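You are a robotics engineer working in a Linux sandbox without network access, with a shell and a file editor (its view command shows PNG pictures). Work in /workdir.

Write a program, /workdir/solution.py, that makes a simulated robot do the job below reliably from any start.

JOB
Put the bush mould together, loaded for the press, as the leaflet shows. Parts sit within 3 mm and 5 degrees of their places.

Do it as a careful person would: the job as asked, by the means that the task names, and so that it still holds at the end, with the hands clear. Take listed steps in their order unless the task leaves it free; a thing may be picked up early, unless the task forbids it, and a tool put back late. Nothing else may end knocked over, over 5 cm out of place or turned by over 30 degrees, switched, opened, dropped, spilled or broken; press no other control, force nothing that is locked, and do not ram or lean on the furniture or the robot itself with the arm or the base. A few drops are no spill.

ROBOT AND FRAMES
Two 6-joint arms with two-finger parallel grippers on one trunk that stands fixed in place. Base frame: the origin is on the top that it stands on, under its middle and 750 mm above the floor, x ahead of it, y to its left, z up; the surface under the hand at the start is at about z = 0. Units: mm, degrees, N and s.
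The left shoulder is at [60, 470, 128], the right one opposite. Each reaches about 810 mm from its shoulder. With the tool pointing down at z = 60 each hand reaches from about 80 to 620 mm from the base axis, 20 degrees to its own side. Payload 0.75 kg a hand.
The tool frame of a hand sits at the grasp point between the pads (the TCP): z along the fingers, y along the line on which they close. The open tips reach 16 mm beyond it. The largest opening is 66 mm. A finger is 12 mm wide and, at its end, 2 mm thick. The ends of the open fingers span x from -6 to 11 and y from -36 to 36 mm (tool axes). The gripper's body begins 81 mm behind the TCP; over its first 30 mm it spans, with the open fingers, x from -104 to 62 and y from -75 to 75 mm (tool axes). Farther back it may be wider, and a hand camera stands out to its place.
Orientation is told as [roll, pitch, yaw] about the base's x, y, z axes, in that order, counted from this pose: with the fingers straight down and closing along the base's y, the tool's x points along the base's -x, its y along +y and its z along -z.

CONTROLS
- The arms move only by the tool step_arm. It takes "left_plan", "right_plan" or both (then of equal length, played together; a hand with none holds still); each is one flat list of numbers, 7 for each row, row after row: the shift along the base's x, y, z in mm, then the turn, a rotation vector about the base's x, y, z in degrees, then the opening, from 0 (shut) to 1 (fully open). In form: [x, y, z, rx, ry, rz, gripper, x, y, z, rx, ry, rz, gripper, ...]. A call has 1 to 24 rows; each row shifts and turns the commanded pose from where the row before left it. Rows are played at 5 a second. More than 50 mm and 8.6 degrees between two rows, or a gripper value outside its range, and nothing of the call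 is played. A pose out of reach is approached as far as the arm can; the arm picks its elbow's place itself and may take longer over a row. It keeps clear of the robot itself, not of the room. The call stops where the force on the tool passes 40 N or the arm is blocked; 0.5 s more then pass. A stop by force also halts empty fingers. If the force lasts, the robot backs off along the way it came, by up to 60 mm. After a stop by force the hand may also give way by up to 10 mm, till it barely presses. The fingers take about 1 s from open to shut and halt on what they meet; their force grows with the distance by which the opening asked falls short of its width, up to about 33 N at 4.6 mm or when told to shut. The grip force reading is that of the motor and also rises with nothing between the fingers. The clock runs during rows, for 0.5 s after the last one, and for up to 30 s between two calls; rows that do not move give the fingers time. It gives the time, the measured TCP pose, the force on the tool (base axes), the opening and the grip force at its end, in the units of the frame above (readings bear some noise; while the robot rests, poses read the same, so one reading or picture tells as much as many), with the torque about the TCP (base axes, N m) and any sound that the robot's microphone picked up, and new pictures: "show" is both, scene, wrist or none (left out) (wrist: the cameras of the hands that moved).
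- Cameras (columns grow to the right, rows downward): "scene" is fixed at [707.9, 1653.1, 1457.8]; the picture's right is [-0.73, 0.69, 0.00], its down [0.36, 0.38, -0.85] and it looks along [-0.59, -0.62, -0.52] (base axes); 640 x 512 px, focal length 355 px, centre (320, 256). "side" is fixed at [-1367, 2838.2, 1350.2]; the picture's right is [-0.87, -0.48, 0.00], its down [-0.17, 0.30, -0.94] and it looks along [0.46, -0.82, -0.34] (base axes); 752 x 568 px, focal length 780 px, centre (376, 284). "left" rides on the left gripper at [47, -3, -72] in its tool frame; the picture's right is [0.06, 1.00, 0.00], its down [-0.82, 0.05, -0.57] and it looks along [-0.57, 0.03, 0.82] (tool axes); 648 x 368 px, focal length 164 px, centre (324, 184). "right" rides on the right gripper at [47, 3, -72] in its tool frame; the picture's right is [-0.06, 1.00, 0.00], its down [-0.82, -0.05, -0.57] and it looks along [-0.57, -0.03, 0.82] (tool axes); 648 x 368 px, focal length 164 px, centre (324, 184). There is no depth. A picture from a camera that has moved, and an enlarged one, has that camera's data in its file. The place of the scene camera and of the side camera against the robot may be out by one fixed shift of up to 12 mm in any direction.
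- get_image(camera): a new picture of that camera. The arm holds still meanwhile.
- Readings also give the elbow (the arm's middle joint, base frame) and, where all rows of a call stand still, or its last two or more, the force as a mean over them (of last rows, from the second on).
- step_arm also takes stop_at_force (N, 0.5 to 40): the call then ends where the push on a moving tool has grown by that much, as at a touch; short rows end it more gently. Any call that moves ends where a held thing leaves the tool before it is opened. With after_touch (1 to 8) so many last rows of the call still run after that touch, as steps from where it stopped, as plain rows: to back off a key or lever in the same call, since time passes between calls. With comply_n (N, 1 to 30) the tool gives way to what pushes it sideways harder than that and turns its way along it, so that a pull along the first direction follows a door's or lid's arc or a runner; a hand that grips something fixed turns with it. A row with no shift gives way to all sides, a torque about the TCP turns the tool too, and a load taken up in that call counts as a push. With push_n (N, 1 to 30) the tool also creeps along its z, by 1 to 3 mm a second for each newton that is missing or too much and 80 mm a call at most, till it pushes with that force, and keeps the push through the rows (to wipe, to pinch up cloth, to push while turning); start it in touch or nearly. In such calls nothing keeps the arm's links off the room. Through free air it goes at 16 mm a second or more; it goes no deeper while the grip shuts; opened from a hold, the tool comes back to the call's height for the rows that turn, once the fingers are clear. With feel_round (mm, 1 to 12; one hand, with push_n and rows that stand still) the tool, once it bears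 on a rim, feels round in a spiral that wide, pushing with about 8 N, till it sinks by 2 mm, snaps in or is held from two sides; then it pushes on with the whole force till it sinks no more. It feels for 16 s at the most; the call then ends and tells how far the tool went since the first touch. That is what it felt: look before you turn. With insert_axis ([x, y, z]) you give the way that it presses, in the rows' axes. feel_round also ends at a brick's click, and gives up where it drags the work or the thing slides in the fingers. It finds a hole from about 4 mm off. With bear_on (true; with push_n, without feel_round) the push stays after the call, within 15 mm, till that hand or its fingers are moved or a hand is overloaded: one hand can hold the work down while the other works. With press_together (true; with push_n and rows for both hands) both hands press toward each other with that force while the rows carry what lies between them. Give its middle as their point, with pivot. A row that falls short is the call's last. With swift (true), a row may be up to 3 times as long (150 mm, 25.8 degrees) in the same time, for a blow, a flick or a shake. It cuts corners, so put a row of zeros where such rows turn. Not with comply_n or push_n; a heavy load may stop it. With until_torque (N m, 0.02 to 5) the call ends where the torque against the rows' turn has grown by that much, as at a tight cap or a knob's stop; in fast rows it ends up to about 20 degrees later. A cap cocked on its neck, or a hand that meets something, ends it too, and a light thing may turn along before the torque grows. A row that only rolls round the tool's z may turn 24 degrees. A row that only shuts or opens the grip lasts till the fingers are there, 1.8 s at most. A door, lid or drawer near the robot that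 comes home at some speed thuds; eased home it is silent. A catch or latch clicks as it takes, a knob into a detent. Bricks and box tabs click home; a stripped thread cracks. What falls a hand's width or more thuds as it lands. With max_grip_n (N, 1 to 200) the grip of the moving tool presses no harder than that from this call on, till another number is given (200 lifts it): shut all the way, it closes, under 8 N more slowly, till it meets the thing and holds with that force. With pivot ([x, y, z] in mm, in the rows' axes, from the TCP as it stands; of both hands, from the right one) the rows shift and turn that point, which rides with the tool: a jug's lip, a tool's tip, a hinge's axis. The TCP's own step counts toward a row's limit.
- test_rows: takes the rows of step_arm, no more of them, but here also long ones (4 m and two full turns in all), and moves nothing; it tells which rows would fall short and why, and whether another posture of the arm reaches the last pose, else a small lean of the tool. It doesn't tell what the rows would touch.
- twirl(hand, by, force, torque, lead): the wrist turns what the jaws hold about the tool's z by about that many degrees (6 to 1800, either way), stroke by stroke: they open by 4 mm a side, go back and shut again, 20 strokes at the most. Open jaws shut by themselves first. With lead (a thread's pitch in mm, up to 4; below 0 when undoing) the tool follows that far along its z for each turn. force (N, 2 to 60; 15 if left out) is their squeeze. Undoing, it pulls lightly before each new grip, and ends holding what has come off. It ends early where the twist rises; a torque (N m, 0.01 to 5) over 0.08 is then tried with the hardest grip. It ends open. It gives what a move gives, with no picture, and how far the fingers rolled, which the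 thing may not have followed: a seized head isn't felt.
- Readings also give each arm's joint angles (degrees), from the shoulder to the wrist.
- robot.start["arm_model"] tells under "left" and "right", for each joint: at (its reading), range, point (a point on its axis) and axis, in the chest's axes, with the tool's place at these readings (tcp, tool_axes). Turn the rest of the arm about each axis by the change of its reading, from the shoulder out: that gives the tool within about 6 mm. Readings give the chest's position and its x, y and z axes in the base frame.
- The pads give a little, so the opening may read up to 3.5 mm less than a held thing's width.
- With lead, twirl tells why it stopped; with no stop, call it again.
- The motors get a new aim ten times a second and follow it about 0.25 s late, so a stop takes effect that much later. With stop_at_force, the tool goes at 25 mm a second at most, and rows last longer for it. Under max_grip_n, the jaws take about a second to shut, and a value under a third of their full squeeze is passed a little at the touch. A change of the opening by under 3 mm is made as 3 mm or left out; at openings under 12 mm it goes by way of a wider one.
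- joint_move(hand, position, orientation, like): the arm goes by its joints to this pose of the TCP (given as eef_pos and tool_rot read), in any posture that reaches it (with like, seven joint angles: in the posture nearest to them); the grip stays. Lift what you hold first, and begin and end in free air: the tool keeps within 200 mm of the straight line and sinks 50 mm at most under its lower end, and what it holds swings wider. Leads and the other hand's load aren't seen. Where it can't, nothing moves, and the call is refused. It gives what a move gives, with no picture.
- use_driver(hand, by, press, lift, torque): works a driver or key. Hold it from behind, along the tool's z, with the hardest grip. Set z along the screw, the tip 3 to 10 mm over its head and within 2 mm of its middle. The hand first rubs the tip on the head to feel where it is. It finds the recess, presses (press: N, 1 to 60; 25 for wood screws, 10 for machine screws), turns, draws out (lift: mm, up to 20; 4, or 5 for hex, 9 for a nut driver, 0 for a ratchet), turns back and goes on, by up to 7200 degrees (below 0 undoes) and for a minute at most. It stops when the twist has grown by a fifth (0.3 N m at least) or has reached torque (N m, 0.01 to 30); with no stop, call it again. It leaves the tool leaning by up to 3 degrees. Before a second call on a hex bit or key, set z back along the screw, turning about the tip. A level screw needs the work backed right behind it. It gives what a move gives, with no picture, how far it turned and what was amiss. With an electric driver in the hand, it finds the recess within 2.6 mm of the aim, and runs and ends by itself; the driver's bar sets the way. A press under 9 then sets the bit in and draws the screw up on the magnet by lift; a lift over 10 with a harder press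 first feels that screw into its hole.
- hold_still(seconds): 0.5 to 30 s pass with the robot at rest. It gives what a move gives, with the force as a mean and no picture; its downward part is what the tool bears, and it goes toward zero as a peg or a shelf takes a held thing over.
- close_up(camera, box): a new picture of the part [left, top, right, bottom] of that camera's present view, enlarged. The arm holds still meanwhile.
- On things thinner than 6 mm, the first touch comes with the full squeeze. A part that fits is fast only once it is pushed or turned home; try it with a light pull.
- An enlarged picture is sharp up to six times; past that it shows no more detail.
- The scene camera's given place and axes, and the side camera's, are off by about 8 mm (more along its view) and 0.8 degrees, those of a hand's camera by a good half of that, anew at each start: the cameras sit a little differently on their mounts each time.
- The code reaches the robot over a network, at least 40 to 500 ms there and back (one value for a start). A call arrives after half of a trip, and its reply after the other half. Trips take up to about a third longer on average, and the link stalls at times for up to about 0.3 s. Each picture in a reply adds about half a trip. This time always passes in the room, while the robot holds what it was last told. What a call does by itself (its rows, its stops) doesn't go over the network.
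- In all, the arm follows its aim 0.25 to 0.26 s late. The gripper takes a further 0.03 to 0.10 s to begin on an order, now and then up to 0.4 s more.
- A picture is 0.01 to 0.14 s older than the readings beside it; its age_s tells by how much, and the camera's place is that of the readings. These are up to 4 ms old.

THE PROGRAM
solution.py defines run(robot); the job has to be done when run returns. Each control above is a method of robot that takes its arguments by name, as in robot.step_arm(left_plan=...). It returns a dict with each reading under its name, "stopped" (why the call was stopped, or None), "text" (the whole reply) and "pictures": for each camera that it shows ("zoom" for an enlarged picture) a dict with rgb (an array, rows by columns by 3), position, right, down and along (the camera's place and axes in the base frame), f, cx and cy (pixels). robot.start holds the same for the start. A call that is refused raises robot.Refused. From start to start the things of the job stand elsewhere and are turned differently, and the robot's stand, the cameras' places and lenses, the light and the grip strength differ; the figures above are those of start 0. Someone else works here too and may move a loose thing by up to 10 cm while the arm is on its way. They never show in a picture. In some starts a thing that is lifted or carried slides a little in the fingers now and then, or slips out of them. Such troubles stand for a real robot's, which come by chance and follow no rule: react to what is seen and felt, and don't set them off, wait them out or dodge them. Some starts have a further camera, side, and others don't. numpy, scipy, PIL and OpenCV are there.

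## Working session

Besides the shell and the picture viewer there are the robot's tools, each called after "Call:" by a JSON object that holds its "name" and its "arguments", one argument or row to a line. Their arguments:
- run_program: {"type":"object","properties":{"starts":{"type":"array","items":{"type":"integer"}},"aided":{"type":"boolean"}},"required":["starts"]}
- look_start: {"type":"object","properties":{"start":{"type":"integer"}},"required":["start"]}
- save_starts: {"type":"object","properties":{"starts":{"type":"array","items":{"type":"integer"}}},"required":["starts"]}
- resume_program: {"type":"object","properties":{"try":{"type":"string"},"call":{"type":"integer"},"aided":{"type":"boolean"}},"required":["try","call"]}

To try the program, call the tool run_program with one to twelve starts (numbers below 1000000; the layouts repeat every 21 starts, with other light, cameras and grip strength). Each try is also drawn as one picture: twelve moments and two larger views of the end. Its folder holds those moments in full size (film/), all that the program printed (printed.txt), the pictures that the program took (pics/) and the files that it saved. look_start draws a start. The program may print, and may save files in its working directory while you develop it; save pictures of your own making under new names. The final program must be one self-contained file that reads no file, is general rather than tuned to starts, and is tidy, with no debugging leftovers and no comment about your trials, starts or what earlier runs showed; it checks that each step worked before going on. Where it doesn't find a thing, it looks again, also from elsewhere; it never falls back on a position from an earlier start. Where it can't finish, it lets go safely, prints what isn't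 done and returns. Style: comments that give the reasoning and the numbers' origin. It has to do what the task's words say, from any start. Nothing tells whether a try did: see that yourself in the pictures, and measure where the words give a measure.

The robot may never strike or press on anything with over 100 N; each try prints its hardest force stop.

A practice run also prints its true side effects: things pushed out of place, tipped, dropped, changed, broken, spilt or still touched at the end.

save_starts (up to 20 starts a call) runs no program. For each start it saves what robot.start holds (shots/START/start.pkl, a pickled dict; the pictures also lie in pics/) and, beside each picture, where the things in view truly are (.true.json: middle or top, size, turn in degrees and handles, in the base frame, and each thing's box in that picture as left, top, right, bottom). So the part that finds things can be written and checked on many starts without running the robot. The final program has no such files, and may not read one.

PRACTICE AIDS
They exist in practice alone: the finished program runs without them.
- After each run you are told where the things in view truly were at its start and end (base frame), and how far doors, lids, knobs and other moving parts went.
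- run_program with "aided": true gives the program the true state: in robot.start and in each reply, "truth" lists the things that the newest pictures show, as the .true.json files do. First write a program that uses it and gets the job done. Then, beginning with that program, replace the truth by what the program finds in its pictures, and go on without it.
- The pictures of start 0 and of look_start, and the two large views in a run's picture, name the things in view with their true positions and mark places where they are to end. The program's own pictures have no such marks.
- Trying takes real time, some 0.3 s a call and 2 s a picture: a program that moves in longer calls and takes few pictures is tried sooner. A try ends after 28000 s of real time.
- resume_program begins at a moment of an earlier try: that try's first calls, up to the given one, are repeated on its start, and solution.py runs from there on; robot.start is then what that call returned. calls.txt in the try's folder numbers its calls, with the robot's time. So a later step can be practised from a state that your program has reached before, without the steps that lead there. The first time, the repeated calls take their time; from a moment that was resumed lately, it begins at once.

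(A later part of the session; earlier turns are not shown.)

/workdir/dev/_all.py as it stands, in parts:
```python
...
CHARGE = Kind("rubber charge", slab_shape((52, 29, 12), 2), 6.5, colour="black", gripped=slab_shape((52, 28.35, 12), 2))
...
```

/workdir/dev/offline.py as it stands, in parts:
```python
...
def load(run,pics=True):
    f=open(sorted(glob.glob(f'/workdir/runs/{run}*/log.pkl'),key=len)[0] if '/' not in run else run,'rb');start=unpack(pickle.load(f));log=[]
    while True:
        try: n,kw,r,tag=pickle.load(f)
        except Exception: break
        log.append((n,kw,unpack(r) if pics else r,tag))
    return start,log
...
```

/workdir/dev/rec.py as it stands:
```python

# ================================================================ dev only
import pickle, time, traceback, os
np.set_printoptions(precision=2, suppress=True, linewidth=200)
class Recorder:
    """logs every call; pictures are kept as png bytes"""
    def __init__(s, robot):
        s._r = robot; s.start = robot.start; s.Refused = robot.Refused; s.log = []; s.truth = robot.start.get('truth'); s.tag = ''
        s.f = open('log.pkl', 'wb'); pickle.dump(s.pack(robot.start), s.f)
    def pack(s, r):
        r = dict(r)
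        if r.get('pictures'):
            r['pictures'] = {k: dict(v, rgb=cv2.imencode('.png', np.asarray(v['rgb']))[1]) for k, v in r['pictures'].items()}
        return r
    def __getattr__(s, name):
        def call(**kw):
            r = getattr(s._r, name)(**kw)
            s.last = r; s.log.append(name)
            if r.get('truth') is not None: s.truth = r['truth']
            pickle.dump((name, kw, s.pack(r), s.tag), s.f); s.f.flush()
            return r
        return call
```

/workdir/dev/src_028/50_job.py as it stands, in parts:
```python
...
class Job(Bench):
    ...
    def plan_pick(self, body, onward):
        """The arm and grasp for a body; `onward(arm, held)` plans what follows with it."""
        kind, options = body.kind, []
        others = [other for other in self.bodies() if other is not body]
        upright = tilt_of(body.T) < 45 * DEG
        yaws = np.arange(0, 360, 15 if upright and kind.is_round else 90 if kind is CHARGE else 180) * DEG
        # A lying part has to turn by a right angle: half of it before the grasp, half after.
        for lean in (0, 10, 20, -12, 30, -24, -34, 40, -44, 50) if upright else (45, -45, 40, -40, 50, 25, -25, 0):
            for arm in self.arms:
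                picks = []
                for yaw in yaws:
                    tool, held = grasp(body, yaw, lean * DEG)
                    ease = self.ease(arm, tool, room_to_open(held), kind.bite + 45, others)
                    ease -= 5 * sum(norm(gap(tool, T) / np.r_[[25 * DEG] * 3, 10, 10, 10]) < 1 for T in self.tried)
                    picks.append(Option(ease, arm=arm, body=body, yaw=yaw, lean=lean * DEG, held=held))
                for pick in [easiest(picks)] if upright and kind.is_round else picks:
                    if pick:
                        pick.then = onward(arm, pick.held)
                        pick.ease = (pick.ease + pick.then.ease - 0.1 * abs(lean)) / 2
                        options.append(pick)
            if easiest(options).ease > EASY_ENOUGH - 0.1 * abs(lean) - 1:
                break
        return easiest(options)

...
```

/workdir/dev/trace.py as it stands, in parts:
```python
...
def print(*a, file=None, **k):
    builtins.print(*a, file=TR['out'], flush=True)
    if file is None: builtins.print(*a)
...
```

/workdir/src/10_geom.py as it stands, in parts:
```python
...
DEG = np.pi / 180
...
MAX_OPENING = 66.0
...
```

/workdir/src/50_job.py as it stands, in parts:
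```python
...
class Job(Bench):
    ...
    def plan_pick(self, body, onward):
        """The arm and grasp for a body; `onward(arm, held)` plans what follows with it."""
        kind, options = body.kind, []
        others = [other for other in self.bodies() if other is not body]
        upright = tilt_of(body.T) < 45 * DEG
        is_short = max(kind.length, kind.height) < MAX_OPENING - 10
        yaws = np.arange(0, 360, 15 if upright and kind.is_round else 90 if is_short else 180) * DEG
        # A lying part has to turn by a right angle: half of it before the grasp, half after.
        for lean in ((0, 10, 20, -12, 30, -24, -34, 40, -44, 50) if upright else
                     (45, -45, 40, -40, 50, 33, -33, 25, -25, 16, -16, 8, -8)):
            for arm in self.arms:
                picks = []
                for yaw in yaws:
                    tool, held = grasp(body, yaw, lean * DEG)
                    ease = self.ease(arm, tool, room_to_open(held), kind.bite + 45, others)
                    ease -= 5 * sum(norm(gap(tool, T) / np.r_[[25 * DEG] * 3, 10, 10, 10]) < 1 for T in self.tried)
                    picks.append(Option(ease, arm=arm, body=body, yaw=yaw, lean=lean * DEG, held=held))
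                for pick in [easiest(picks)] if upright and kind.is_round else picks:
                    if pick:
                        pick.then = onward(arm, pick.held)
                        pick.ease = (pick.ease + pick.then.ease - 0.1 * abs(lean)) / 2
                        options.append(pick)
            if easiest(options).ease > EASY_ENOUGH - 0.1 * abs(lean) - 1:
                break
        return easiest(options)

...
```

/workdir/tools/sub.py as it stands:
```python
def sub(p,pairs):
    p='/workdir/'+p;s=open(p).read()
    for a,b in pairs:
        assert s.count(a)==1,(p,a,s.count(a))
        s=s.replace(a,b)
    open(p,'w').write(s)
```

```bash
cd /workdir; cat src/30_arm.py
```

```text
# ---------------------------------------------------------------- an arm

JOINTS = [0, 1, 3, 4, 5, 6]         # the third of the seven readings is a dummy
# Half the band in which each joint stays put by friction, and the band's middle (measured with
# 2 mm steps). The shoulder's are for the wrist 400 mm out, and grow with that distance.
FRICTION = np.array([0.14, 0.64, 0.38, 0.15, 0.15, 0.13]) * DEG
SAG = np.array([0, -0.8, -0.37, 0, 0, 0]) * DEG
# How far a joint gives for each N mm, from its lag under a load and against a stop.
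GIVE = np.array([0.25, 0.25, 0.2, 0.4, 0.4, 1.0]) * DEG / 1000
# How far off the readings may be: six joint zeros, the camera's mount, the arm's foot.
ERROR_SPREAD = np.r_[np.array([1, 1, 1, 3, 2, 2]) * DEG, [0.4 * DEG] * 3, [4.0] * 3,
                     [0.3 * DEG] * 3, 3.0, 3.0, 1.0]
# Joint ranges clear of the postures in which a small step of the tool is a large one of the
# joints: the arm stretched or folded, the wrist straight or over the shoulder.
EASY = np.array([(-60, -58, 16, -100, 20, -180), (150, 180, 166, 100, 180, 180)])
REST = 1        # rows without a shift that end a move, as the arm follows 0.25 s late


class Arm:
    """One arm: where its tool truly is, and moves that allow for its joints' friction."""

    def __init__(self, robot, name):
        self.robot, self.name = robot, name
        self.side = 1 if name == "left" else -1
        start, model = robot.start, robot.start["arm_model"][name]
        chest = pose(np.array(start["chest axes"]).T, start["chest position"])
        self.axes = unit(np.array(model["axis"])[JOINTS] @ chest[:3, :3].T)
        self.points = apply(chest, np.array(model["point"])[JOINTS])
        self.zero = np.array(model["at"])[JOINTS] * DEG
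        low, high = np.array(model["range"])[JOINTS].T
        self.limits = np.array([np.maximum(low + 4, EASY[0]), np.minimum(high - 4, EASY[1])]) * DEG
        u, _, v = np.linalg.svd(np.array(model["tool_axes"]).T)
        self.home = chest @ pose(u @ v, model["tcp"])
        self.shoulder = self.points[1]
        self.read(start)
        picture = start["pictures"][name]
        u, _, v = np.linalg.svd(np.array([picture[k] for k in ("right", "down", "along")]).T)
        self.told_mount = inverse(self.home) @ pose(u @ v, picture["position"])
        self.set_errors(np.zeros(18))
        self.aim, self.aim_known = None, False
        self.grip = MAX_OPENING
        self.held = None        # a Body, with its pose in the tool frame
        # Command minus reading for each joint: the band's middle and half width, learnt on the way.
        self.band = np.c_[SAG, FRICTION]
        self.doubt = np.array([np.diag([0.7 * DEG, 0.3 * h]) ** 2 for h in FRICTION])
        self.heading = np.zeros(6)

    # -- kinematics

    def chain(self, q):
        """The tool pose that joint readings q stand for, and its Jacobian as nudges."""
        R, t, axes, points = np.eye(3), np.zeros(3), [], []
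        for axis, point, angle in zip(self.axes, self.points, q - self.zero):
            axes.append(R @ axis)
            points.append(R @ point + t)
            R = R @ turn(axis * angle)
            t = points[-1] - R @ point
        T = pose(R, t) @ self.home
        return T, np.c_[axes, np.cross(axes, T[:3, 3] - points)].T

    def set_errors(self, errors):
        self.errors = errors
        self.mount = nudge(self.told_mount, errors[6:12])
        foot = pose(p=self.points[0])
        self.foot = nudge(foot, errors[12:]) @ inverse(foot)

    def tool(self, q=None):
        """Where the tool truly is at readings q (now, if none are given)."""
        return self.foot @ self.chain((self.q if q is None else q) + self.errors[:6])[0]

    def solve(self, T, seed=None):
        """The readings at which the tool truly is at T, or None if it can't get there."""
        goal = inverse(self.foot) @ T
        q = self.rough(goal) if seed is None else seed + self.errors[:6]
        if q is None:
            return None
        for _ in range(12):
            now, J = self.chain(q)
            miss = gap(goal, now)
            if norm(miss[3:]) < 0.02 and norm(miss[:3]) < 1e-4:
                q = q - self.errors[:6]
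                return q if self.slack(q) > 0 else None
            q = q + np.clip(np.linalg.lstsq(J, miss, rcond=None)[0], -0.5, 0.5)
        return None

    def wrist(self, T):
        """From the shoulder to the wrist, with the tool at T."""
        return apply(T @ inverse(self.home), self.points[4]) - self.shoulder

    def rough(self, T):
        """Elbow-up joint angles for T in closed form, taking the links' offsets as small."""
        wrist = self.wrist(T)
        upper, fore = self.points[2] - self.shoulder, self.points[4] - self.points[2]
        a, b, c = norm(upper), norm(fore), norm(wrist)
        if not 0.2 * (a + b) < c < a + b - 1:
            return None

        def rise(v):
            return np.arctan2(v[2], norm(v[:2]))

        lift = rise(wrist) + np.arccos((a * a + c * c - b * b) / (2 * a * c))
        bend = np.arccos((c * c - a * a - b * b) / (2 * a * b))
        q = self.zero.copy()
        q[0] += self.axes[0, 2] * wrap(np.arctan2(wrist[1], wrist[0]) - np.arctan2(fore[1], fore[0]))
        q[1] -= lift - np.arctan2(upper[2], upper[:2] @ unit(fore[:2]))
        q[2] += bend - np.arccos(unit(upper) @ unit(fore))
        for _ in range(6):
            now, J = self.chain(q)
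            q[3:] += np.clip(np.linalg.lstsq(J[:3, 3:], gap(T, now)[:3], rcond=None)[0], -0.8, 0.8)
        q[5] = wrap(q[5])
        return q

    def slack(self, q):
        """Degrees left to the nearest of the limits that this program keeps to."""
        return np.minimum(q - self.limits[0], self.limits[1] - q).min() / DEG

    # -- moves

    def read(self, reply):
        """Joint angles from a reply: the angles (0.04 degrees of noise) and the pose (0.15 mm)."""
        name = self.name
        q = np.array(reply[name + "_joint angles"])[JOINTS] * DEG
        R = Rotation.from_euler("xyz", reply[name + "_tool_rot"], degrees=True).as_matrix()
        T, J = self.chain(q)
        weights = 1 / np.r_[[0.04 * DEG] * 3, [0.15] * 3] ** 2
        miss = gap(pose(R @ FINGERS_DOWN, reply[name + "_eef_pos"]), T)
        self.q = q + np.linalg.solve(J.T * weights @ J + np.eye(6) / (0.04 * DEG) ** 2, J.T * weights @ miss)
        self.opening = reply[name + "_opening"]
        self.force = np.array(reply[name + "_contact_force"])

    def play(self, aims, rest=REST, **options):
        """Send commanded poses as rows."""
        rows, aim = [], self.aim
        for new in list(aims) + [aims[-1]] * rest:
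            step = gap(new, aim)
            parts = int(max(norm(step[3:]) / 48, norm(step[:3]) / (8.3 * DEG))) + 1
            rows += [np.r_[step[3:] / parts, step[:3] / parts / DEG, self.grip / MAX_OPENING]] * parts
            aim = new
        for i in range(0, len(rows), 24):
            reply = self.robot.step_arm(**{self.name + "_plan": np.ravel(rows[i:i + 24]).tolist()}, **options)
            self.read(reply)
            short = [line for line in reply["text"].splitlines() if "out of reach" in line]
            if reply["stopped"] or short:
                self.aim, self.aim_known = self.chain(self.q + self.band[:, 0] * self.lever(self.q))[0], False
                raise Trouble("the %s arm was stopped: %s" % (self.name, reply["stopped"] or short[0]))
        self.aim = aim

    def lever(self, q):
        return np.array([1, max(0.4, norm(self.wrist(self.chain(q)[0])[:2]) / 400), 1, 1, 1, 1])

    def follow(self, path, rest=REST, free=True, push=0.0):
        """Take the joints through the readings in `path`, a row each.

        A joint trails its command by the edge of its friction band, so the command leads by
        that much in the direction in which the joint has to go. It also leads by what each
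        joint gives under the load, less a `push` (N) that then acts straight down. After a move
        through `free` air, what the joints still trail by corrects the bands.
        """
        begin, last, aims = self.q.copy(), self.q, []
        lift = (self.held.kind.weight if self.held else 0) - push
        for q in path:
            moving = np.abs(q - last) > 0.02 * DEG
            self.heading = np.where(moving, np.sign(q - last), self.heading)
            last = np.where(moving, q, last)
            command = q + (self.band[:, 0] + self.heading * self.band[:, 1]) * self.lever(q)
            aims.append(self.chain(command + GIVE * self.chain(q)[1][5] * lift)[0])
        self.play(aims, rest)
        if free and self.aim_known:
            self.learn((command - self.q) / self.lever(self.q), np.abs(self.q - begin).max())

    def learn(self, lag, travel):
        """A Kalman step for each joint's band; the bands drift with the posture."""
        drift = 0.15 * DEG + min(0.02 * travel, 0.2 * DEG)
        for j in range(6):
            P = self.doubt[j] + np.diag([drift, 0.15 * drift]) ** 2
            H = np.array([1.0, self.heading[j]])
            gain = P @ H / (H @ P @ H + (0.05 * DEG) ** 2)
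            self.band[j] += gain * (lag[j] - H @ self.band[j])
            self.doubt[j] = P - np.outer(gain, H @ P)
        self.band[:, 1] = np.clip(self.band[:, 1], 0.3 * FRICTION, 2 * FRICTION)

    def timed(self, corners, pace, start=None):
        """Rows along straight joint moves through `corners`: at most `pace` mm or pace / 5
        degrees of the tool to a row, easing in and out."""
        corners = np.array([self.q if start is None else start] + list(corners))
        steps = [gap(self.tool(b), self.tool(a)) for a, b in zip(corners, corners[1:])]
        turns = np.abs(np.diff(corners, axis=0)).max(1) / DEG
        marks = np.r_[0, np.cumsum([max(norm(s[3:]), 5 * t, 1e-6) for s, t in zip(steps, turns)])]
        count = int(marks[-1] / pace) + 3
        speed = np.minimum(1, np.minimum(np.arange(count) + 1, count - np.arange(count) - 0.5) / 2.5)
        at = np.cumsum(speed) / speed.sum() * marks[-1]
        return np.array([np.interp(at, marks, column) for column in corners.T]).T

    def reach(self, T, seed=None):
        q = self.solve(T, seed)
        if q is None:
            raise Trouble("a pose is out of the %s arm's reach" % self.name)
        return q

    def slide(self, T, pace=8.0, free=True, push=0.0):
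        """Take the tool to T in a straight line; a short one is a single row, which strays least."""
        begin, path = self.tool(), [self.q]
        way = gap(T, begin)
        count = int(max(norm(way[3:]), 200 * norm(way[:3])) / pace) + 1
        for i in range(1, count + 1):
            path.append(self.reach(nudge(begin, way * i / count), path[-1]))
        self.follow(path[1:], REST + (pace > 8), free, push)

    def step(self, T, points, free=True, push=0.0):
        """One short row towards T that puts the tool's `points` on their vertical lines.

        To turn back one of the three large joints, its command has to jump across the friction
        band (10 mm and more at the tool), and it lands a millimetre off. So these only go on,
        and the wrist makes up the rest by leaning the tool some tenths of a degree.
        """
        now, J = self.tool(), self.chain(self.q + self.errors[:6])[1]
        rows, wanted = [J[:3] / (0.7 * DEG)], [gap(T, now)[:3] / (0.7 * DEG)]
        for point in points:
            weights = 1 / np.array([0.15, 0.15, 0.7])
            rows.append(weights[:, None] * (J[3:] + np.cross(J[:3].T, now[:3, :3] @ point).T))
            wanted.append(weights * (apply(T, point) - apply(now, point)))
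        going = self.heading * (1, 1, 1, 0, 0, 0)
        bounds = np.where(going > 0, 0, -np.inf), np.where(going < 0, 0, np.inf)
        change = lsq_linear(np.vstack(rows), np.concatenate(wanted), bounds, "bvls").x
        self.follow([self.q + change], REST + 1, free, push)

    def off_line(self, T, points):
        """How far the tool's `points` are beside where they would be at T."""
        return np.linalg.norm((apply(self.tool(), points) - apply(T, points))[:, :2], axis=1).max()

    def approach(self, T, points, within):
        """Bring the tool down to T in steps, until its `points` are `within` so many mm of their line.

        Every joint arrives from the side from which it will go on downwards: what it trails by
        at one step is what it will trail by at the next.
        """
        first = self.reach(shifted(T, 6 * UP), self.q)
        ahead = self.reach(T, first) - first
        side = np.where(np.abs(ahead) > 0.03 * DEG, np.sign(ahead), np.where(first > self.q, 1, -1))
        run_up = side * np.maximum(np.abs(ahead), 0.3 * DEG)
        self.follow(np.vstack([self.timed([first - 1.5 * run_up], 14), first - np.outer((0.9, 0.3), run_up)]))
        for height in (3,) + (0,) * 7:
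            self.step(shifted(T, height * UP), points)
            if not height and self.off_line(T, points) < within and self.tool()[2, 3] < T[2, 3] + 2:
                break
        if max(self.off_line(T, points), self.tool()[2, 3] - T[2, 3]) > 7:
            raise Surprise("the %s hand meets something on its way down" % self.name)

    def haul(self, shift, push=0.0):
        """Take the fingertips sideways against friction. The soft joints pull with about 1 N for
        each mm by which the command leads, so that lead is built up by a mm at a time."""
        goal, lead = shifted(self.tool(), shift), np.zeros(3)
        for _ in range(10):
            self.step(shifted(goal, lead), [TIP], False, push)
            miss = (apply(goal, TIP) - apply(self.tool(), TIP)) * (1, 1, 0)
            if norm(miss) < 0.7:
                break
            lead += miss / max(1.0, norm(miss))
        self.relax()

    def relax(self):
        """Take any push off, lest the hand drop when it lets go."""
        self.follow([self.q], free=False)

    def reset_aim(self):
        """Rows shift a commanded pose that no reading tells. After a joint move it is known."""
        self.aim = self.chain(self.q + self.band[:, 0] * self.lever(self.q))[0]
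        angles = Rotation.from_matrix(self.aim[:3, :3] @ FINGERS_DOWN).as_euler("xyz", degrees=True)
        self.read(self.robot.joint_move(hand=self.name, position=self.aim[:3, 3].tolist(), orientation=angles.tolist(),
                                        like=np.insert(self.q / DEG, 2, 0).tolist()))
        self.aim_known = True

    def set_grip(self, opening, **options):
        """A row that only works the fingers lasts until they are there."""
        self.grip = float(np.clip(opening, 0, MAX_OPENING))
        self.play([self.aim], **options)

    # -- pictures

    def picture(self, points=None, margin=12.0):
        """A picture enlarged on `points` and `margin` mm round them (six times at the most)."""
        if points is None:
            return View(self, self.robot.get_image(camera=self.name)["pictures"][self.name])
        local = apply(inverse(self.tool() @ self.mount), points)
        depth = np.maximum(local[:, 2:], 20)
        uv, edge = local[:, :2] / depth * FOCAL + (WIDTH / 2, HEIGHT / 2), margin * FOCAL / depth
        size = np.array([WIDTH, HEIGHT])
        low, high = np.clip((uv - edge).min(0), 0, size), np.clip((uv + edge).max(0), 0, size)
        half = max(1 / 6, ((high - low) / size).max()) * size / 2
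        return self.enlarged(np.clip((low + high) / 2, half, size - half), half)

    def enlarged(self, middle, half):
        box = [int(round(v)) for v in np.r_[middle - half, middle + half]]
        return View(self, self.robot.close_up(camera=self.name, box=box)["pictures"]["zoom"])


def calibrate(arms, sightings, fingertips, base):
    """Fit both arms' errors and the base's pose to what the cameras saw.

    `sightings` are (view, match) of the mould base and `fingertips` the same of the hands' own
    fingers; each match holds its pose and information relative to the camera.
    """
    def residuals(x):
        for i, arm in enumerate(arms):
            arm.set_errors(x[18 * i:18 * i + 18] * ERROR_SPREAD)
        T = flat(x[36], x[37], base[2, 3], x[38] / 100)
        out = [x[:36]]
        out += [root @ gap(inverse(view.arm.tool(view.q) @ view.arm.mount) @ T, seen)
                for view, seen, root in sightings]
        out += [root @ gap(inverse(view.arm.mount), seen) for view, seen, root in fingertips]
        return np.concatenate(out)

    start = np.r_[np.concatenate([arm.errors / ERROR_SPREAD for arm in arms]), base[:2, 3], 100 * yaw_of(base)]
    result = least_squares(residuals, start, loss="soft_l1", f_scale=2.5, max_nfev=12)
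    residuals(result.x)     # leaves the arms with the errors that were found
    return flat(result.x[36], result.x[37], base[2, 3], result.x[38] / 100)


def sighting(view, match):
    """A match relative to its camera, with the root of its information for `calibrate`.

    The readings' own noise (0.2 mm, 0.05 degrees) limits what one picture can tell.
    """
    to_camera = np.kron(np.eye(2), view.camera[:3, :3].T)
    lever = np.eye(6)
    lever[3:, :3] = np.cross(np.eye(3), match.T[:3, 3] - view.camera[:3, 3]).T
    noise = lever @ np.diag(np.r_[[0.05 * DEG] * 3, [0.2] * 3] ** 2) @ lever.T
    covariance = np.linalg.inv(match.information + 1e-6 * np.eye(6)) + noise
    root = np.linalg.cholesky(np.linalg.inv(to_camera @ covariance @ to_camera.T)).T
    return view, inverse(view.camera) @ match.T, root
```

```bash
cd /workdir; cat src/40_bench.py; cat src/35_room.py
```

```text
# ---------------------------------------------------------------- the bench

BENCH = np.array([(-140, -560), (660, 475)])     # what the hands reach, short of the next job's things
LEAFLETS = np.array([(300, -400), (750, 850)])   # where a leaflet's foot could be in their way
ROUGH = np.r_[[4 * DEG] * 3, 20, 20, 15]         # how far off an uncalibrated camera may be
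LYING_FLAT = np.r_[0.3 * DEG, 0.3 * DEG, 1, 30, 30, 1.0]
FOUND = 0.5     # merit from which a match counts; other things reach about 0.4, a part 0.6 to 0.9
PACE = 32       # mm a row between places: brisk, yet the lagging joints cut corners by little


def level(base):
    return flat(*base[:2, 3], BASE.height / 2, yaw_of(base))


def has_colour(kind, T, views, others):
    """Black parts have a quarter of the top's brightness, brass has half its share of blue."""
    if not kind.colour:
        return True
    tints = np.vstack([view.tints(kind.shape, T, others) for view in views])
    if not len(tints):
        return False
    if kind.colour == "black":
        return np.percentile(tints.mean(1), 25) < 0.42
    return np.percentile(tints[:, 2] / (tints[:, 0] + 0.01), 25) < 0.7


def has_hollows(kind, T, views, others):
    """The three plates have one outline; the cavities or the pot between the guide holes tell them
    apart. Half of these edges or more show on the right plate, a third at most on another."""
    if kind not in (CAVITY_PLATE, POT_PLATE):
        return True
    hollows, edges = solid_shape(*kind.shape.solids), kind.shape.sharp
    hollows.sharp = edges[(np.abs(edges[:, 0, :2]) < (70, 25)).all(1)]
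    return fit(hollows, T, views, LYING_FLAT / 100, 0.7, 0.7, others).score > 0.4


class Bench:
    """Both arms and what is known to stand where."""

    def __init__(self, robot):
        self.robot = robot
        self.arms = [Arm(robot, "left"), Arm(robot, "right")]
        self.own = [Body(MAST, np.eye(4))] + [Body(ARM_FOOT, flat(*arm.shoulder[:2])) for arm in self.arms]
        self.base = None
        self.mould = [Body(BASE, np.eye(4))]    # the base and the parts in it, in the base's frame
        self.scenery, self.loose = [], []
        self.misses = []        # matches that have been followed up: one that comes up again is likely false
        self.floor = 100.0      # a hand in transit keeps ROOMY above this: at first the guide pins
        self.stock_known = False
        self.surveys, self.enough = 0, FOUND
        self.active = None

    def built(self, base=None):
        return [Body(body.kind, (self.base if base is None else base) @ body.T) for body in self.mould]

    def bodies(self):
        return self.own + self.scenery + self.loose + ([] if self.base is None else self.built())

    def forget(self):
        """Until the bench has been seen again, there may even be a plate on top of the guide pins."""
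        self.floor, self.stock_known = 120.0, False

    # -- getting about

    def travel(self, arm, T):
        """Straight up out of tight places, across, and straight down to T; the other arm makes way."""
        if self.active not in (None, arm):
            self.park(self.active)
        self.active = arm
        obstacles = Obstacles(solids_of(self.bodies()))

        def room(q):
            moving = hand_solids(arm.tool(q), max(arm.opening, arm.grip), arm.held)
            return min(obstacles.clearance(moving), lowest(moving) - self.floor)

        out, down = climb(arm, arm.q, room), climb(arm, arm.reach(T), room)[::-1]
        if not arm.aim_known:
            arm.follow(arm.timed(out, 10))
            arm.reset_aim()
            out = [arm.q]
        legs = [(out, 12), ([out[-1]] + way(arm, out[-1], down[0], room), PACE), (down, 12)]
        arm.follow(np.vstack([arm.timed(leg[1:], pace, leg[0]) for leg, pace in legs if len(leg) > 1]), rest=2)
        if norm(gap(arm.tool(), T)[3:]) > 25:       # friction alone leaves it up to 18 mm off
            raise Surprise("something holds the %s hand back" % arm.name)

    def park(self, arm):
        self.travel(arm, pose(attitude(0, 0), (230, arm.side * 380, 220)))
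        self.active = None

    # -- calibration

    def sight_base(self, arm, view):
        """Find the base in a whole picture, then measure it in an enlarged one."""
        starts = candidates(BASE.shape, BASE.rest, np.pi, [view], *BENCH, 4)
        rough = best(fit(BASE.shape, T, [view], ROUGH, 6) for T in starts)
        if rough.merit() < 0.55:
            return None
        view = arm.picture(apply(rough.T, BASE.shape.corners()))
        match = best(fit(BASE.shape, rough.T, [view], ROUGH, reach) for reach in (1.5, 3, 6))
        return (view, match) if match.merit() > 0.65 else None

    def sight_fingertips(self, arm):
        shape = fingertips_shape(arm.opening)
        view = arm.picture(apply(arm.tool(), shape.sharp[:, 0]), 10)
        starts = [view.tool @ pose(p=shift) for shift in itertools.product((-4, 0, 4), (-4, 0, 4), (-4, 4))]
        match = best(fit(shape, T, [view], np.r_[[0.5 * DEG] * 3, 5, 5, 5], 3, 0.2, None, view.tool) for T in starts)
        return [sighting(view, match)] if match.score > 0.72 else []

    def calibrate(self):
        """Each hand's camera looks at the mould base from seven sides, and at its own fingers."""
        sightings, fingertips = [], []

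        def add(view, match):
            match.T = facing(match.T, self.base)
            sightings.append(sighting(view, match))
            self.base = calibrate(self.arms, sightings, fingertips, self.base)

        for arm in self.arms:
            arm.reset_aim()
            self.park(arm)
        for arm in self.arms:
            for x in (260, 140, 380):
                self.travel(arm, pose(attitude(0, 0), (x, arm.side * 60, 220)))
                found = self.sight_base(arm, arm.picture())
                if found:
                    break
            else:
                raise Trouble("the %s hand's camera doesn't find the mould base" % arm.name)
            if self.base is None:
                self.base = level(facing(found[1].T, flat(0, 0, 0, -np.pi / 2)))
            fingertips += self.sight_fingertips(arm)
            add(*found)
            outward = np.arctan2(*(self.base[:3, 3] - arm.shoulder)[1::-1])
            for yaw, lean, distance, beyond in ((70, 0, 230, -70), (0, 12, 210, -30), (-80, 0, 230, -70),
                                                (-35, 30, 230, 0), (35, 35, 290, 0), (0, 20, 270, -70)):
                R = attitude(outward + yaw * DEG, lean * DEG)
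                target = self.base[:3, 3] + beyond * np.array([np.cos(outward), np.sin(outward), 0])
                T = pose(R, target - R @ (arm.mount[:3, 3] + distance * np.array([-0.1, 0, 1])))
                if arm.solve(T) is None:
                    continue
                self.travel(arm, T)
                view, near = arm.picture(apply(self.base, BASE.shape.corners()), 20), self.base[:2, 3]
                starts = candidates(BASE.shape, BASE.rest, np.pi, [view], near - 30, near + 30, 2) + [self.base]
                match = best(fit(BASE.shape, T, [view], ROUGH, reach) for T in starts for reach in (2, 5))
                if match.merit() > FOUND:
                    add(view, match)
            fingertips += self.sight_fingertips(arm)
        self.base = calibrate(self.arms, sightings, fingertips, self.base)

    # -- what stands where

    def survey(self):
        """Each camera sees its side of the bench strip by strip, from other places each time.

        The fingers are in the picture's lower half, so the upper one is taken, enlarged twice.
        """
        ahead, aside, inward = ((0, 200, 0), (-25, 130, 25), (20, 290, -20))[self.surveys % 3]
        self.surveys += 1
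        views, half = [], np.array([WIDTH, HEIGHT]) / 4
        obstacles = Obstacles(solids_of(self.bodies()))
        for arm in sorted(self.arms, key=lambda arm: arm is not self.active):
            arm.grip = MAX_OPENING
            for x, lean in ((390, 25), (370, 0), (230, 0), (130, -8), (125, -30)):
                T = pose(attitude(-arm.side * inward * DEG, lean * DEG), (x + ahead, arm.side * aside, 200))
                if arm.solve(T) is not None and obstacles.clearance(hand_solids(T, MAX_OPENING)) > ROOMY:
                    self.travel(arm, T)
                    views += [arm.enlarged(half * (i, 1) + (shift, 0), half) for i, shift in ((1, 12), (3, -12))]
        return views

    def recognise(self, kind, starts, views, count, reach=2.5, sunk=False, enough=None):
        """Up to `count` things of a kind that the views show near the poses `starts`. They can't
        be where another thing is, unless they are `sunk` in the mould or the pin block."""
        known = self.bodies()
        taken, found = self.loose if sunk else known, []
        matches = [fit(kind.shape, T, views, LYING_FLAT, reach, 0.7, known)
                   for T in starts if not overlaps(Body(kind, T), taken)]
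        for match, miss in itertools.product(matches, self.misses):
            match.score -= 0.1 * (miss.kind is kind and norm((match.T - miss.T)[:3, 3]) < 8)
        for match in sorted(matches, key=Match.merit, reverse=True):
            body = Body(kind, match.T)
            if (len(found) < count and match.merit() > (enough or self.enough) and not overlaps(body, taken + found)
                    and has_colour(kind, match.T, views, known) and has_hollows(kind, match.T, views, known)):
                found.append(body)
        return found

    def search(self, kind, rest, views, count, area=BENCH):
        """Things of a kind that lie as `rest`. A small outline fits in many places, so many are tried."""
        yaws = 0 if kind.is_round and tilt_of(rest) < 1 else np.pi
        starts = candidates(kind.shape, rest, yaws, views, *area, 8 if kind.length > 100 else 70)
        found = self.recognise(kind, starts, views, count)
        if tilt_of(rest) > 1:
            # Seen from one side only, a standing pin looks like one that lies with an end at its foot.
            upright = shifted(kind.rest, (rest[2, 3] - kind.width / 2) * UP)
            ends = [flat(*apply(body.T, along * kind.height * UP)[:2]) @ upright
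                    for body in found for along in np.linspace(-0.6, 0.6, 13)]
            standing = self.recognise(kind, ends, views, count)
            found = standing + [body for body in found if not overlaps(body, standing)]
        return found[:count]

    def dropped_in(self, place, views):
        """A part that left the hand over its place may have dropped right in, or part of the way.

        Down there few of its edges show, and a charge's are lost against the pot's walls; but there
        are few poses to try, so a weak match of the right colour is worth a close look.
        """
        seat, heights = self.base @ place.T, [] if place.kind is CHARGE else np.arange(5, place.entry, 5)
        return (self.recognise(place.kind, [seat @ flat(x, 0) for x in (0, 6, -6)], views, 1, sunk=True, enough=0.37)
                or self.recognise(place.kind, [shifted(seat, z * UP) for z in heights], views, 1, sunk=True))

    def identify(self, views, places):
        """Find the mould, the scenery and the parts for `places`; returns those that are missing."""
        mould, wanted = Assembly(self.mould), [place.kind for place in places]
        match = fit(mould, self.base, views, LYING_FLAT, 3, 0.7)
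        if match.merit() < FOUND:
            starts = candidates(BASE.shape, BASE.rest, np.pi, views, *BENCH, 8)
            match = best([match] + [fit(mould, facing(T, self.base), views, LYING_FLAT, 3, 0.7) for T in starts])
        self.base = level(match.T)
        # Not every survey shows all the scenery (least of all the next job's leaflet), yet it is still there.
        blocks, leaflets = ([body for body in self.scenery if body.kind is kind] for kind in (BLOCK, LEAFLET))
        self.scenery, self.loose = [], []
        blocks = self.search(BLOCK, BLOCK.rest, views, 1) or blocks
        self.scenery += blocks
        # Only a leaflet's foot line lies level, and that tells little of where it ends.
        feet = candidates(LEAFLET.shape, flat(0, 0, 0, -30 * DEG), 60 * DEG, views, *LEAFLETS, 16)
        starts = [T @ flat(x, y) for T in feet for x in (0, 7, 14) for y in (-16, 0, 16)]
        found = self.recognise(LEAFLET, starts, views, 2, 4)
        self.scenery += (found + [body for body in leaflets if not overlaps(body, found)])[:2]

        def missing(kind):
            return wanted.count(kind) - sum(body.kind is kind for body in self.loose)

        if places and places[0].fetched:
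            self.loose += self.dropped_in(places[0], views)
        # Large things come first, as their edges mimic small ones.
        kinds = sorted(dict.fromkeys(wanted), key=lambda kind: -kind.length)
        for kind in kinds:
            if kind is GUIDE_PIN:
                starts = [block.T @ place for block in blocks for place in BLOCK_PLACES]
                self.loose += self.recognise(kind, starts, views, missing(kind), sunk=True)
            else:
                self.loose += self.search(kind, kind.rest, views, missing(kind))
        # What has slipped from a hand may lie on its side, or on top of something.
        supports = [(0.0, BENCH)]
        for body in self.built() + blocks + self.loose:
            if body.kind.length > 100:
                corners = apply(body.T, body.shape.corners())
                supports.append((corners[:, 2].max(), (corners[:, :2].min(0), corners[:, :2].max(0))))
        for (height, area), kind in itertools.product(supports, kinds):
            lying = [pose(turn([0, np.pi / 2, 0]), kind.width / 2 * UP)] if kind.is_round else []
            for rest in lying + [kind.rest]:
                if missing(kind):
                    self.loose += self.search(kind, shifted(rest, height * UP), views, missing(kind), area)
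        return [kind for kind in kinds if missing(kind)]

    def take_stock(self, places):
        """While a part is missing, look from elsewhere and take ever weaker matches: a close look
        comes before any grasp."""
        views = []
        for self.enough in (FOUND, FOUND - 0.03, FOUND - 0.07):
            views += self.survey()
            if not self.identify(views, places):
                break
        # From now on it is enough to keep above the small parts (41 mm), wherever someone moves them.
        self.floor, self.stock_known = 32.0, True


# ---------------------------------------------------------------- clearances and ways

FAR = 25.0          # clearances aren't told beyond this
ROOMY = 14.0        # clearance for brisk moves, in which the tool strays by up to about 8 mm


def finger_solids(tool, opening):
    return [(FINGER, tool @ frame) for frame in finger_frames(opening)]


def hand_solids(tool, opening, held=None):
    load = solids_of([Body(held.kind, tool @ held.T)]) if held else []
    return finger_solids(tool, opening) + [(solid, tool) for solid in HAND] + load


def lowest(solids):
    return min(apply(T, solid.corners)[:, 2].min() for solid, T in solids)


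def highest(solids):
    return max(apply(T, solid.corners)[:, 2].max() for solid, T in solids)


def overlaps(body, others):
    points = np.vstack([apply(T, s.middle + 0.7 * (s.points - s.middle)) for s, T in solids_of([body])])
    return any(solid.distance(apply(inverse(T), points)).min() < 0 for solid, T in solids_of(others))


class Obstacles:
    """Solids that stand still."""

    def __init__(self, solids):
        self.solids = [(s, inverse(T), apply(T, s.points)) for s, T in solids]
        self.middles = np.array([apply(T, s.middle) for s, T in solids]).reshape(-1, 3)
        self.radii = np.array([s.radius for s, _ in solids])

    def clearance(self, moving):
        """Two convex bodies meet with an edge of one of them."""
        least = FAR
        for solid, T in moving:
            points, middle = apply(T, solid.points), apply(T, solid.middle)
            for i in np.nonzero(np.linalg.norm(self.middles - middle, axis=1) - self.radii - solid.radius < least)[0]:
                other, back, edges = self.solids[i]
                if other.distance(apply(back, middle)) - solid.radius < least:
                    near = edges[np.linalg.norm(edges - middle, axis=1) < solid.radius + least]
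                    least = min(least, other.distance(apply(back, points)).min(),
                                solid.distance(apply(inverse(T), near)).min(initial=FAR))
        return least


def climb(arm, q, room):
    """Joint readings straight up from q until `room(q)` is ample, or the reach ends."""
    path = [q]
    while room(path[-1]) < ROOMY + 2 and len(path) < 18:
        q = arm.solve(shifted(arm.tool(path[0]), 8 * len(path) * UP), path[-1])
        if q is None:
            break
        path.append(q)
    return path


def way(arm, start, goal, room):
    """Corners of a joint move that keeps `room(q)` mm clear: direct, else higher or nearer.

    Lifting at the shoulder and bending the elbow never leave the reach; the wrist makes up
    for both, so the tool keeps its lean.
    """
    def bent(q, lift, bend):
        change = np.array([0, -lift - 0.6 * bend, bend, 0, lift - 0.4 * bend, 0]) * DEG
        return np.clip(q + change, *arm.limits)

    needed, ways = min(ROOMY, room(start) - 1.5, room(goal) - 1.5), []
    for lift, bend in itertools.product((0, 5, 10, 16, 24), (0, 25, 50, -25)):
        corners = [bent(start, lift, 0), bent(0.8 * start + 0.2 * goal, lift, bend),
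                   bent(0.2 * start + 0.8 * goal, lift, bend), bent(goal, lift, 0), goal]
        ways.append((min(room(q) for q in arm.timed(corners, 14, start)), corners))
        if ways[-1][0] >= needed:
            break
    clear, corners = max(ways, key=lambda w: w[0])
    if clear < min(needed, 6):
        raise Trouble("the %s arm finds no free way" % arm.name)
    return corners
```

```bash
cd /workdir; cat dev/mc.py; cat dev/x_wall.py; cat build.sh; nproc; cat runs/065_start400/printed.txt | head -60
```

```text
# Monte Carlo of drops: how often is there no plan?
import os
os.environ['OMP_NUM_THREADS']=os.environ['OPENBLAS_NUM_THREADS']='1'
from st import *
import multiprocessing as mp
RUNS=['025_start%d'%s for s in range(21,33)]+['027_start%d'%s for s in (33,34,35,36,37,38,39,40,61)]
def case(seed):
    rng=np.random.default_rng(seed)
    run=RUNS[rng.integers(len(RUNS))]
    for _ in range(50):
        c=rng.choice(calls_of(run)); job=job_at(run,c); pl=job.to_do[0]
        parts=[b for b in job.loose if b.kind is pl.kind]
        if job.stock_known and parts and not pl.body: break
    kind=pl.kind; b=parts[rng.integers(len(parts))]
    # it has to be fetched sooner or later: the others of its kind are gone by then
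    job.loose=[x for x in job.loose if x.kind is not kind or x is b]
    others=[x for x in job.bodies() if x is not b]; ob=Obstacles(solids_of(others))
    lying=kind.is_round and rng.random()<(0.6 if kind is not SHELL else .3)
    rest=pose(turn([0,np.pi/2,0]),kind.width/2*UP) if lying else kind.rest
    p0=b.T[:2,3].copy(); y0=yaw_of(b.T)
    for _ in range(200):
        p=p0+(job.base[:2,3]-p0)*rng.random()**3+rng.normal(0,25,2)
        b.T=flat(*p,0,y0+rng.normal(0,.4) if is_plate(kind) else rng.uniform(0,7))@rest
        if ob.clearance(solids_of([b]))>.3 and not overlaps(b,others): break
    else: return None
    rolled=0
    if lying:
        d=unit(np.cross(b.T[:3,2],UP))
        for rolled in range(int(rng.exponential(40))):
            T=shifted(b.T,d)
            if ob.clearance([(s,T) for s in kind.shape.solids])<.3: break
            b.T=T
    near=sorted((round(float(Obstacles(solids_of([o])).clearance(solids_of([b]))),1),o.kind.name) for o in others)[:2]
    return job,pl,b,dict(seed=seed,run=run,kind=kind.name,lying=bool(lying),at=b.T[:2,3].round().tolist(),near=near)
def one(seed):
    c=case(seed)
    if not c: return None
    job,pl,b,d=c; t=time.time()
    try:
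        p=job.plan(pl); d['how']=getattr(p,'how',None) or ('blocker' if p.body is not b else 'direct' if hasattr(p.then,'seat') else 'relay'); d['ease']=round(float(p.ease),1)
    except Trouble as e: d['how']='NONE'
    d['t']=round(time.time()-t,1)
    return d
if __name__=='__main__':
    seeds=range(int(sys.argv[1])) if sys.argv[1].isdigit() else [d['seed'] for d in pickle.load(open(sys.argv[1],'rb')) if d['how']=='NONE']
    with mp.Pool(os.cpu_count()) as P: R=[r for r in P.map(one,seeds,1) if r]
    pickle.dump(R,open(sys.argv[2],'wb'))
    import collections
    for k in sorted({(r['kind'],r['lying']) for r in R}): print(k,dict(collections.Counter(r['how'] for r in R if (r['kind'],r['lying'])==k)))
    print('max t',max(r['t'] for r in R))
    for r in R:
        if r['how']=='NONE': print(r['seed'],r['kind'],'lying' if r['lying'] else '',r['at'],r['near'],r['t'])
# injected fault: the last core pin, tube and shell are first laid along the base's side, 3 mm from it
_DONE = set()
def _lay(s, place):
    kind = place.kind; body = next(b for b in s.loose if b.kind is kind)
    rest, kind.rest = kind.rest, flat(0, 0, -900)
    try: move = next(m for m in s.plan_moves([body]) if m.ease > 10)
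    finally: kind.rest = rest
    s.pick(move); s.stand(move.arm, move.then); body = s.loose[-1]
    _say('INJECT laid', kind.name, body.T[:3, 3].round(), 'tilt', round(tilt_of(body.T) / DEG))
    near = -np.sign(s.base[0, 1])
    for x, side in itertools.product((0, 40, -40, 70, -70), (near, -near)):
        wall = Body(kind, s.base @ flat(x, side * (45 + kind.width / 2 + 3), -12) @ pose(turn([0, np.pi / 2, 0]), kind.width / 2 * UP))
        others = [b for b in s.bodies() if b is not body]
        if Obstacles(solids_of(others)).clearance(solids_of([wall])) < 2: continue
        best_ = []
        for arm, lean, yaw, yaw2 in itertools.product(s.arms, (16, 25, 33, -16, -25), (90, 270), (90, 270)):
            tool, held = grasp(wall, yaw * DEG, lean * DEG); tool2, _ = grasp(body, yaw2 * DEG, lean * DEG)
            e = min(s.ease(arm, T, room_to_open(held), 60, others) for T in (tool, tool2))
            best_.append(Option(e, arm=arm, body=body, yaw=yaw2 * DEG, lean=lean * DEG, held=held, tool=tool))
        o = easiest(best_)
        if o:
            s.pick(o); T = o.tool @ o.arm.held.T
            s.stand(o.arm, Option(0, T=shifted(T, (wall.T - T)[:3, 3])))
            _say('INJECT at wall', kind.name, wall.T[:3, 3].round()); s.forget(); return
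    _say('INJECT no wall spot')
_fill2 = Job.fill
def _f(s, place):
    if place.kind in (CORE_PIN, TUBE, SHELL) and place.T[0, 3] < -1 and place.kind not in _DONE and s.stock_known:
        _DONE.add(place.kind)
        try: _lay(s, place)
        except StopIteration: _say('INJECT no way to lay')
    return _fill2(s, place)
Job.fill = _f
def _upto(s):
    s.calibrate()
    while s.to_do[0].kind is not POT_PLATE:
        s.persist(s.fill, 6, s.to_do[0]); s.to_do, s.tried = s.to_do[1:], []
    raise Trouble('the test ends before the pot plate')
Job.assemble = _upto
_wrap(Job, 'plan', lambda s, p, c, pl: _say('   moves', p.body.kind.name, 'BY ENDS' if by_its_ends(p.held) else 'across'))
#!/bin/bash
# build.sh            -> final solution ; build.sh TAIL -> dev build
cd /workdir
if [ -z "$1" ]; then cat src/[0-9]*.py > solution.py; else cat src/[0-9]*.py dev/rec.py dev/trace.py dev/tail_$1.py > solution.py; fi
python3 -m py_compile solution.py && rm -rf __pycache__ && wc -l solution.py
2
The core pin came to rest 16 mm above its place; aiming again.
The core pin came to rest 16 mm above its place; aiming again.
Trying again: the right arm was stopped: stopped in row 3 (right hand): the force on the tool passed its limit at 47 N (the readings are from after the stop); the commanded pose is now the measured one.
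Trying again: the core pin isn't where it was.
Trying again: a pose is out of the right arm's reach.
Trying again: the inner tube isn't where it was.
The inner tube came to rest 22 mm above its place; aiming again.
Trying again: the outer shell doesn't show between the fingers as it should.
Trying again: the outer shell doesn't show between the fingers as it should.
Trying again: the outer shell doesn't show between the fingers as it should.
Trying again: the outer shell doesn't show between the fingers as it should.
Trying again: the outer shell doesn't show between the fingers as it should.
Stopping, as the outer shell doesn't show between the fingers as it should. Not in the mould: outer shell, pot plate, rubber charge, rubber charge, plunger plate.
Trying again: the outer shell doesn't show between the fingers as it should.
Trying again: the outer shell doesn't show between the fingers as it should.
The left hand isn't clear: the outer shell doesn't show between the fingers as it should.
```

```bash
cd /workdir; cp -r src dev/src_065; cat dev/st.py; ls /tmp/*.pkl dev/*.pkl 2>/dev/null; cat tools/sub.py
```

```text
# offline access to a run's saved states and views
from offline import *
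exec(open('/workdir/dev/trace.py').read()[open('/workdir/dev/trace.py').read().index('KINDS = '):].split('def _save')[0])
def job_at(run,call): return load_state(None,pickle.load(open('/workdir/runs/%s/states/%04d.pkl'%(run,call),'rb')))
def calls_of(run): return sorted(int(f[-8:-4]) for f in glob.glob('/workdir/runs/%s/states/*.pkl'%run))
_logs={}
def views_between(run,job,a,b):
    if run not in _logs: _logs[run]=load(run,False)[1]
    arms={x.name:x for x in job.arms};V=[]
    for i,(n,kw,r,tag) in enumerate(_logs[run][:b]):
        if 'left_eef_pos' in r:
            for x in job.arms:
                if x.name+'_plan' in kw or kw.get('hand')==x.name: x.read(r)
        elif n in('close_up','get_image') and i+1>=a and kw['camera'] in arms:
            v=View(arms[kw['camera']],list(unpack(dict(r))['pictures'].values())[0]);v.call=i+1;v.truth=r.get('truth');V.append(v)
    return V
/tmp/B.pkl
/tmp/mc0.pkl
/tmp/mc1.pkl
/tmp/mc2.pkl
dev/cal_008_start0.pkl
dev/cal_008_start2.pkl
dev/cal_010_start12.pkl
dev/cal_010_start5.pkl
dev/cal_010_start7.pkl
dev/cal_016_start0.pkl
dev/stock_008_start0.pkl
dev/stock_008_start2.pkl
dev/stock_010_start12.pkl
dev/stock_010_start5.pkl
dev/stock_010_start7.pkl
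def sub(p,pairs):
    p='/workdir/'+p;s=open(p).read()
    for a,b in pairs:
        assert s.count(a)==1,(p,a,s.count(a))
        s=s.replace(a,b)
    open(p,'w').write(s)
```

```bash
cd /workdir/dev; head -30 offline.py; python3 - <<'E'
import pickle,collections
for f in ('mc0','mc1','mc2'):
    R=pickle.load(open('/tmp/%s.pkl'%f,'rb')); print(f,len(R),collections.Counter((r['lying'],r['how']) for r in R))
E
```

```text
# load the sources as one module for offline work
import glob,pickle,sys,time,os
_src=''.join(open(f).read() for f in sorted(glob.glob('/workdir/src/[0-8]*.py')))
exec(compile(_src,'/workdir/dev/_all.py','exec'))
open('/workdir/dev/_all.py','w').write(_src)
np.set_printoptions(precision=2,suppress=True,linewidth=200)
class FakeRobot:
    def __init__(s,start): s.start=start
def tile(ims,cols):
    ims=list(ims)
    while len(ims)%cols: ims.append(np.zeros_like(ims[0]))
    return np.vstack([np.hstack(ims[i:i+cols]) for i in range(0,len(ims),cols)])
def show(ims,cols=3,name='/tmp/v.png'): cv2.imwrite(name,tile(ims,cols)[...,::-1])
def draw(view,shape,T,others=(),im=None,col=None):
    im=view.rgb.copy() if im is None else im
    P,uv,n=view.samples(shape,T,others)
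    if len(P)==0: return im
    off,st=view.edge_peaks(uv,n,3);w=(st*np.exp(-.5*off**2)).max(1)
    for p,k in zip(uv,w):
        if 0<=p[0]<647 and 0<=p[1]<367: cv2.circle(im,(int(round(p[0])),int(round(p[1]))),1,col or ((0,255,0) if k>.4 else (255,0,0)),-1)
    return im
def label(im,t): cv2.putText(im,t,(4,16),0,.5,(255,0,255),1,cv2.LINE_AA);return im
def unpack(r):
    if r.get('pictures'):
        r['pictures']={k:dict(v,rgb=cv2.imdecode(v['rgb'],1)) for k,v in r['pictures'].items()}
    return r
def load(run,pics=True):
    f=open(sorted(glob.glob(f'/workdir/runs/{run}*/log.pkl'),key=len)[0] if '/' not in run else run,'rb');start=unpack(pickle.load(f));log=[]
    while True:
        try: n,kw,r,tag=pickle.load(f)
mc0 400 Counter({(False, 'direct'): 271, (True, 'direct'): 60, (True, 'NONE'): 47, (True, 'relay'): 20, (False, 'relay'): 1, (False, 'NONE'): 1})
mc1 48 Counter({(True, 'NONE'): 25, (True, 'relay'): 19, (True, 'direct'): 3, (False, 'NONE'): 1})
mc2 26 Counter({(True, 'NONE'): 16, (True, 'blocker'): 5, (True, 'relay'): 4, (False, 'NONE'): 1})
```

```bash
cd /workdir/tools; python3 - <<'E'
from sub import sub
sub('src/50_job.py',[
("        is_short = max(kind.length, kind.height) < MAX_OPENING - 10\n        yaws = np.arange(0, 360, 15 if upright and kind.is_round else 90 if is_short else 180) * DEG\n",
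 "        yaws = np.arange(0, 360, 15 if upright and kind.is_round else 90 if kind is CHARGE else 180) * DEG\n")])
E
cd ../dev; time python3 mc.py /tmp/mc0.pkl /tmp/mc_ab.pkl
```

```text
('cavity plate', False) {'NONE': 1}
('core pin', True) {'NONE': 15, 'relay': 3, 'blocker': 4}
('guide pin', True) {'NONE': 7, 'direct': 3}
('inner tube', True) {'NONE': 5, 'blocker': 4, 'relay': 1}
('outer shell', True) {'NONE': 5}
max t 34.1
2 core pin lying [456.0, 38.0] [(0.7, 'pin block'), (25.0, "arm's foot")] 15.7
8 inner tube lying [246.0, 128.0] [(2.4, 'mould base'), (19.5, 'guide pin')] 20.2
16 outer shell lying [360.0, 161.0] [(0.4, 'pin block'), (25.0, "arm's foot")] 19.5
34 core pin lying [354.0, -42.0] [(1.4, 'mould base'), (12.1, 'pin block')] 22.5
37 outer shell lying [260.0, 91.0] [(6.1, 'mould base'), (14.4, 'cavity plate')] 34.1
39 core pin lying [403.0, -206.0] [(3.2, 'pin block'), (25.0, "arm's foot")] 11.5
44 core pin lying [317.0, 77.0] [(0.7, 'pin block'), (12.6, 'mould base')] 15.3
46 core pin lying [43.0, -46.0] [(1.1, 'mast'), (14.9, 'pot plate')] 23.1
60 core pin lying [44.0, -35.0] [(0.9, 'mast'), (25.0, "arm's foot")] 31.1
78 inner tube lying [313.0, 101.0] [(5.2, 'mould base'), (14.6, 'pin block')] 9.9
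113 guide pin lying [373.0, 26.0] [(1.1, 'mould base'), (25.0, "arm's foot")] 11.6
142 cavity plate  [190.0, -67.0] [(0.7, 'mould base'), (25.0, "arm's foot")] 10.3
162 guide pin lying [299.0, 128.0] [(0.8, 'mould base'), (13.2, 'pin block')] 7.4
172 core pin lying [295.0, -107.0] [(7.3, 'mould base'), (25.0, "arm's foot")] 18.1
200 outer shell lying [155.0, 381.0] [(1.1, "arm's foot"), (25.0, "arm's foot")] 16.0
211 guide pin lying [450.0, 104.0] [(0.5, 'pin block'), (3.6, 'leaflet')] 11.1
214 guide pin lying [314.0, 32.0] [(1.1, 'mould base'), (25.0, "arm's foot")] 16.1
221 inner tube lying [434.0, 99.0] [(0.9, 'pin block'), (25.0, "arm's foot")] 14.8
233 guide pin lying [398.0, 86.0] [(2.4, 'pin block'), (25.0, "arm's foot")] 13.7
240 inner tube lying [324.0, 125.0] [(6.6, 'mould base'), (15.7, 'outer shell')] 18.0
244 guide pin lying [409.0, 32.0] [(1.2, 'pin block'), (13.5, 'leaflet')] 11.8
246 core pin lying [180.0, 3.0] [(0.5, 'mould base'), (25.0, "arm's foot")] 15.2
248 outer shell lying [284.0, 148.0] [(1.2, 'mould base'), (10.3, 'cavity plate')] 18.2
250 core pin lying [393.0, -112.0] [(1.0, 'pin block'), (25.0, "arm's foot")] 12.6
270 inner tube lying [357.0, 6.0] [(4.8, 'mould base'), (25.0, "arm's foot")] 18.1
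279 outer shell lying [331.0, 164.0] [(13.2, 'mould base'), (21.4, 'cavity plate')] 22.6
306 guide pin lying [360.0, 48.0] [(0.3, 'pin block'), (8.0, 'mould base')] 18.0
346 core pin lying [283.0, 25.0] [(0.3, 'mould base'), (25.0, "arm's foot")] 13.1
356 core pin lying [347.0, -114.0] [(0.4, 'pin block'), (4.7, 'mould base')] 15.3
357 core pin lying [321.0, -67.0] [(3.2, 'pin block'), (25.0, "arm's foot")] 18.1
366 core pin lying [445.0, -28.0] [(0.5, 'pin block'), (25.0, "arm's foot")] 15.4
382 core pin lying [490.0, -16.0] [(0.6, 'leaflet'), (25.0, "arm's foot")] 10.2
392 core pin lying [256.0, 53.0] [(13.8, 'mould base'), (25.0, "arm's foot")] 24.5
real	5m16.444s
user	10m7.550s
sys	0m0.215s
```

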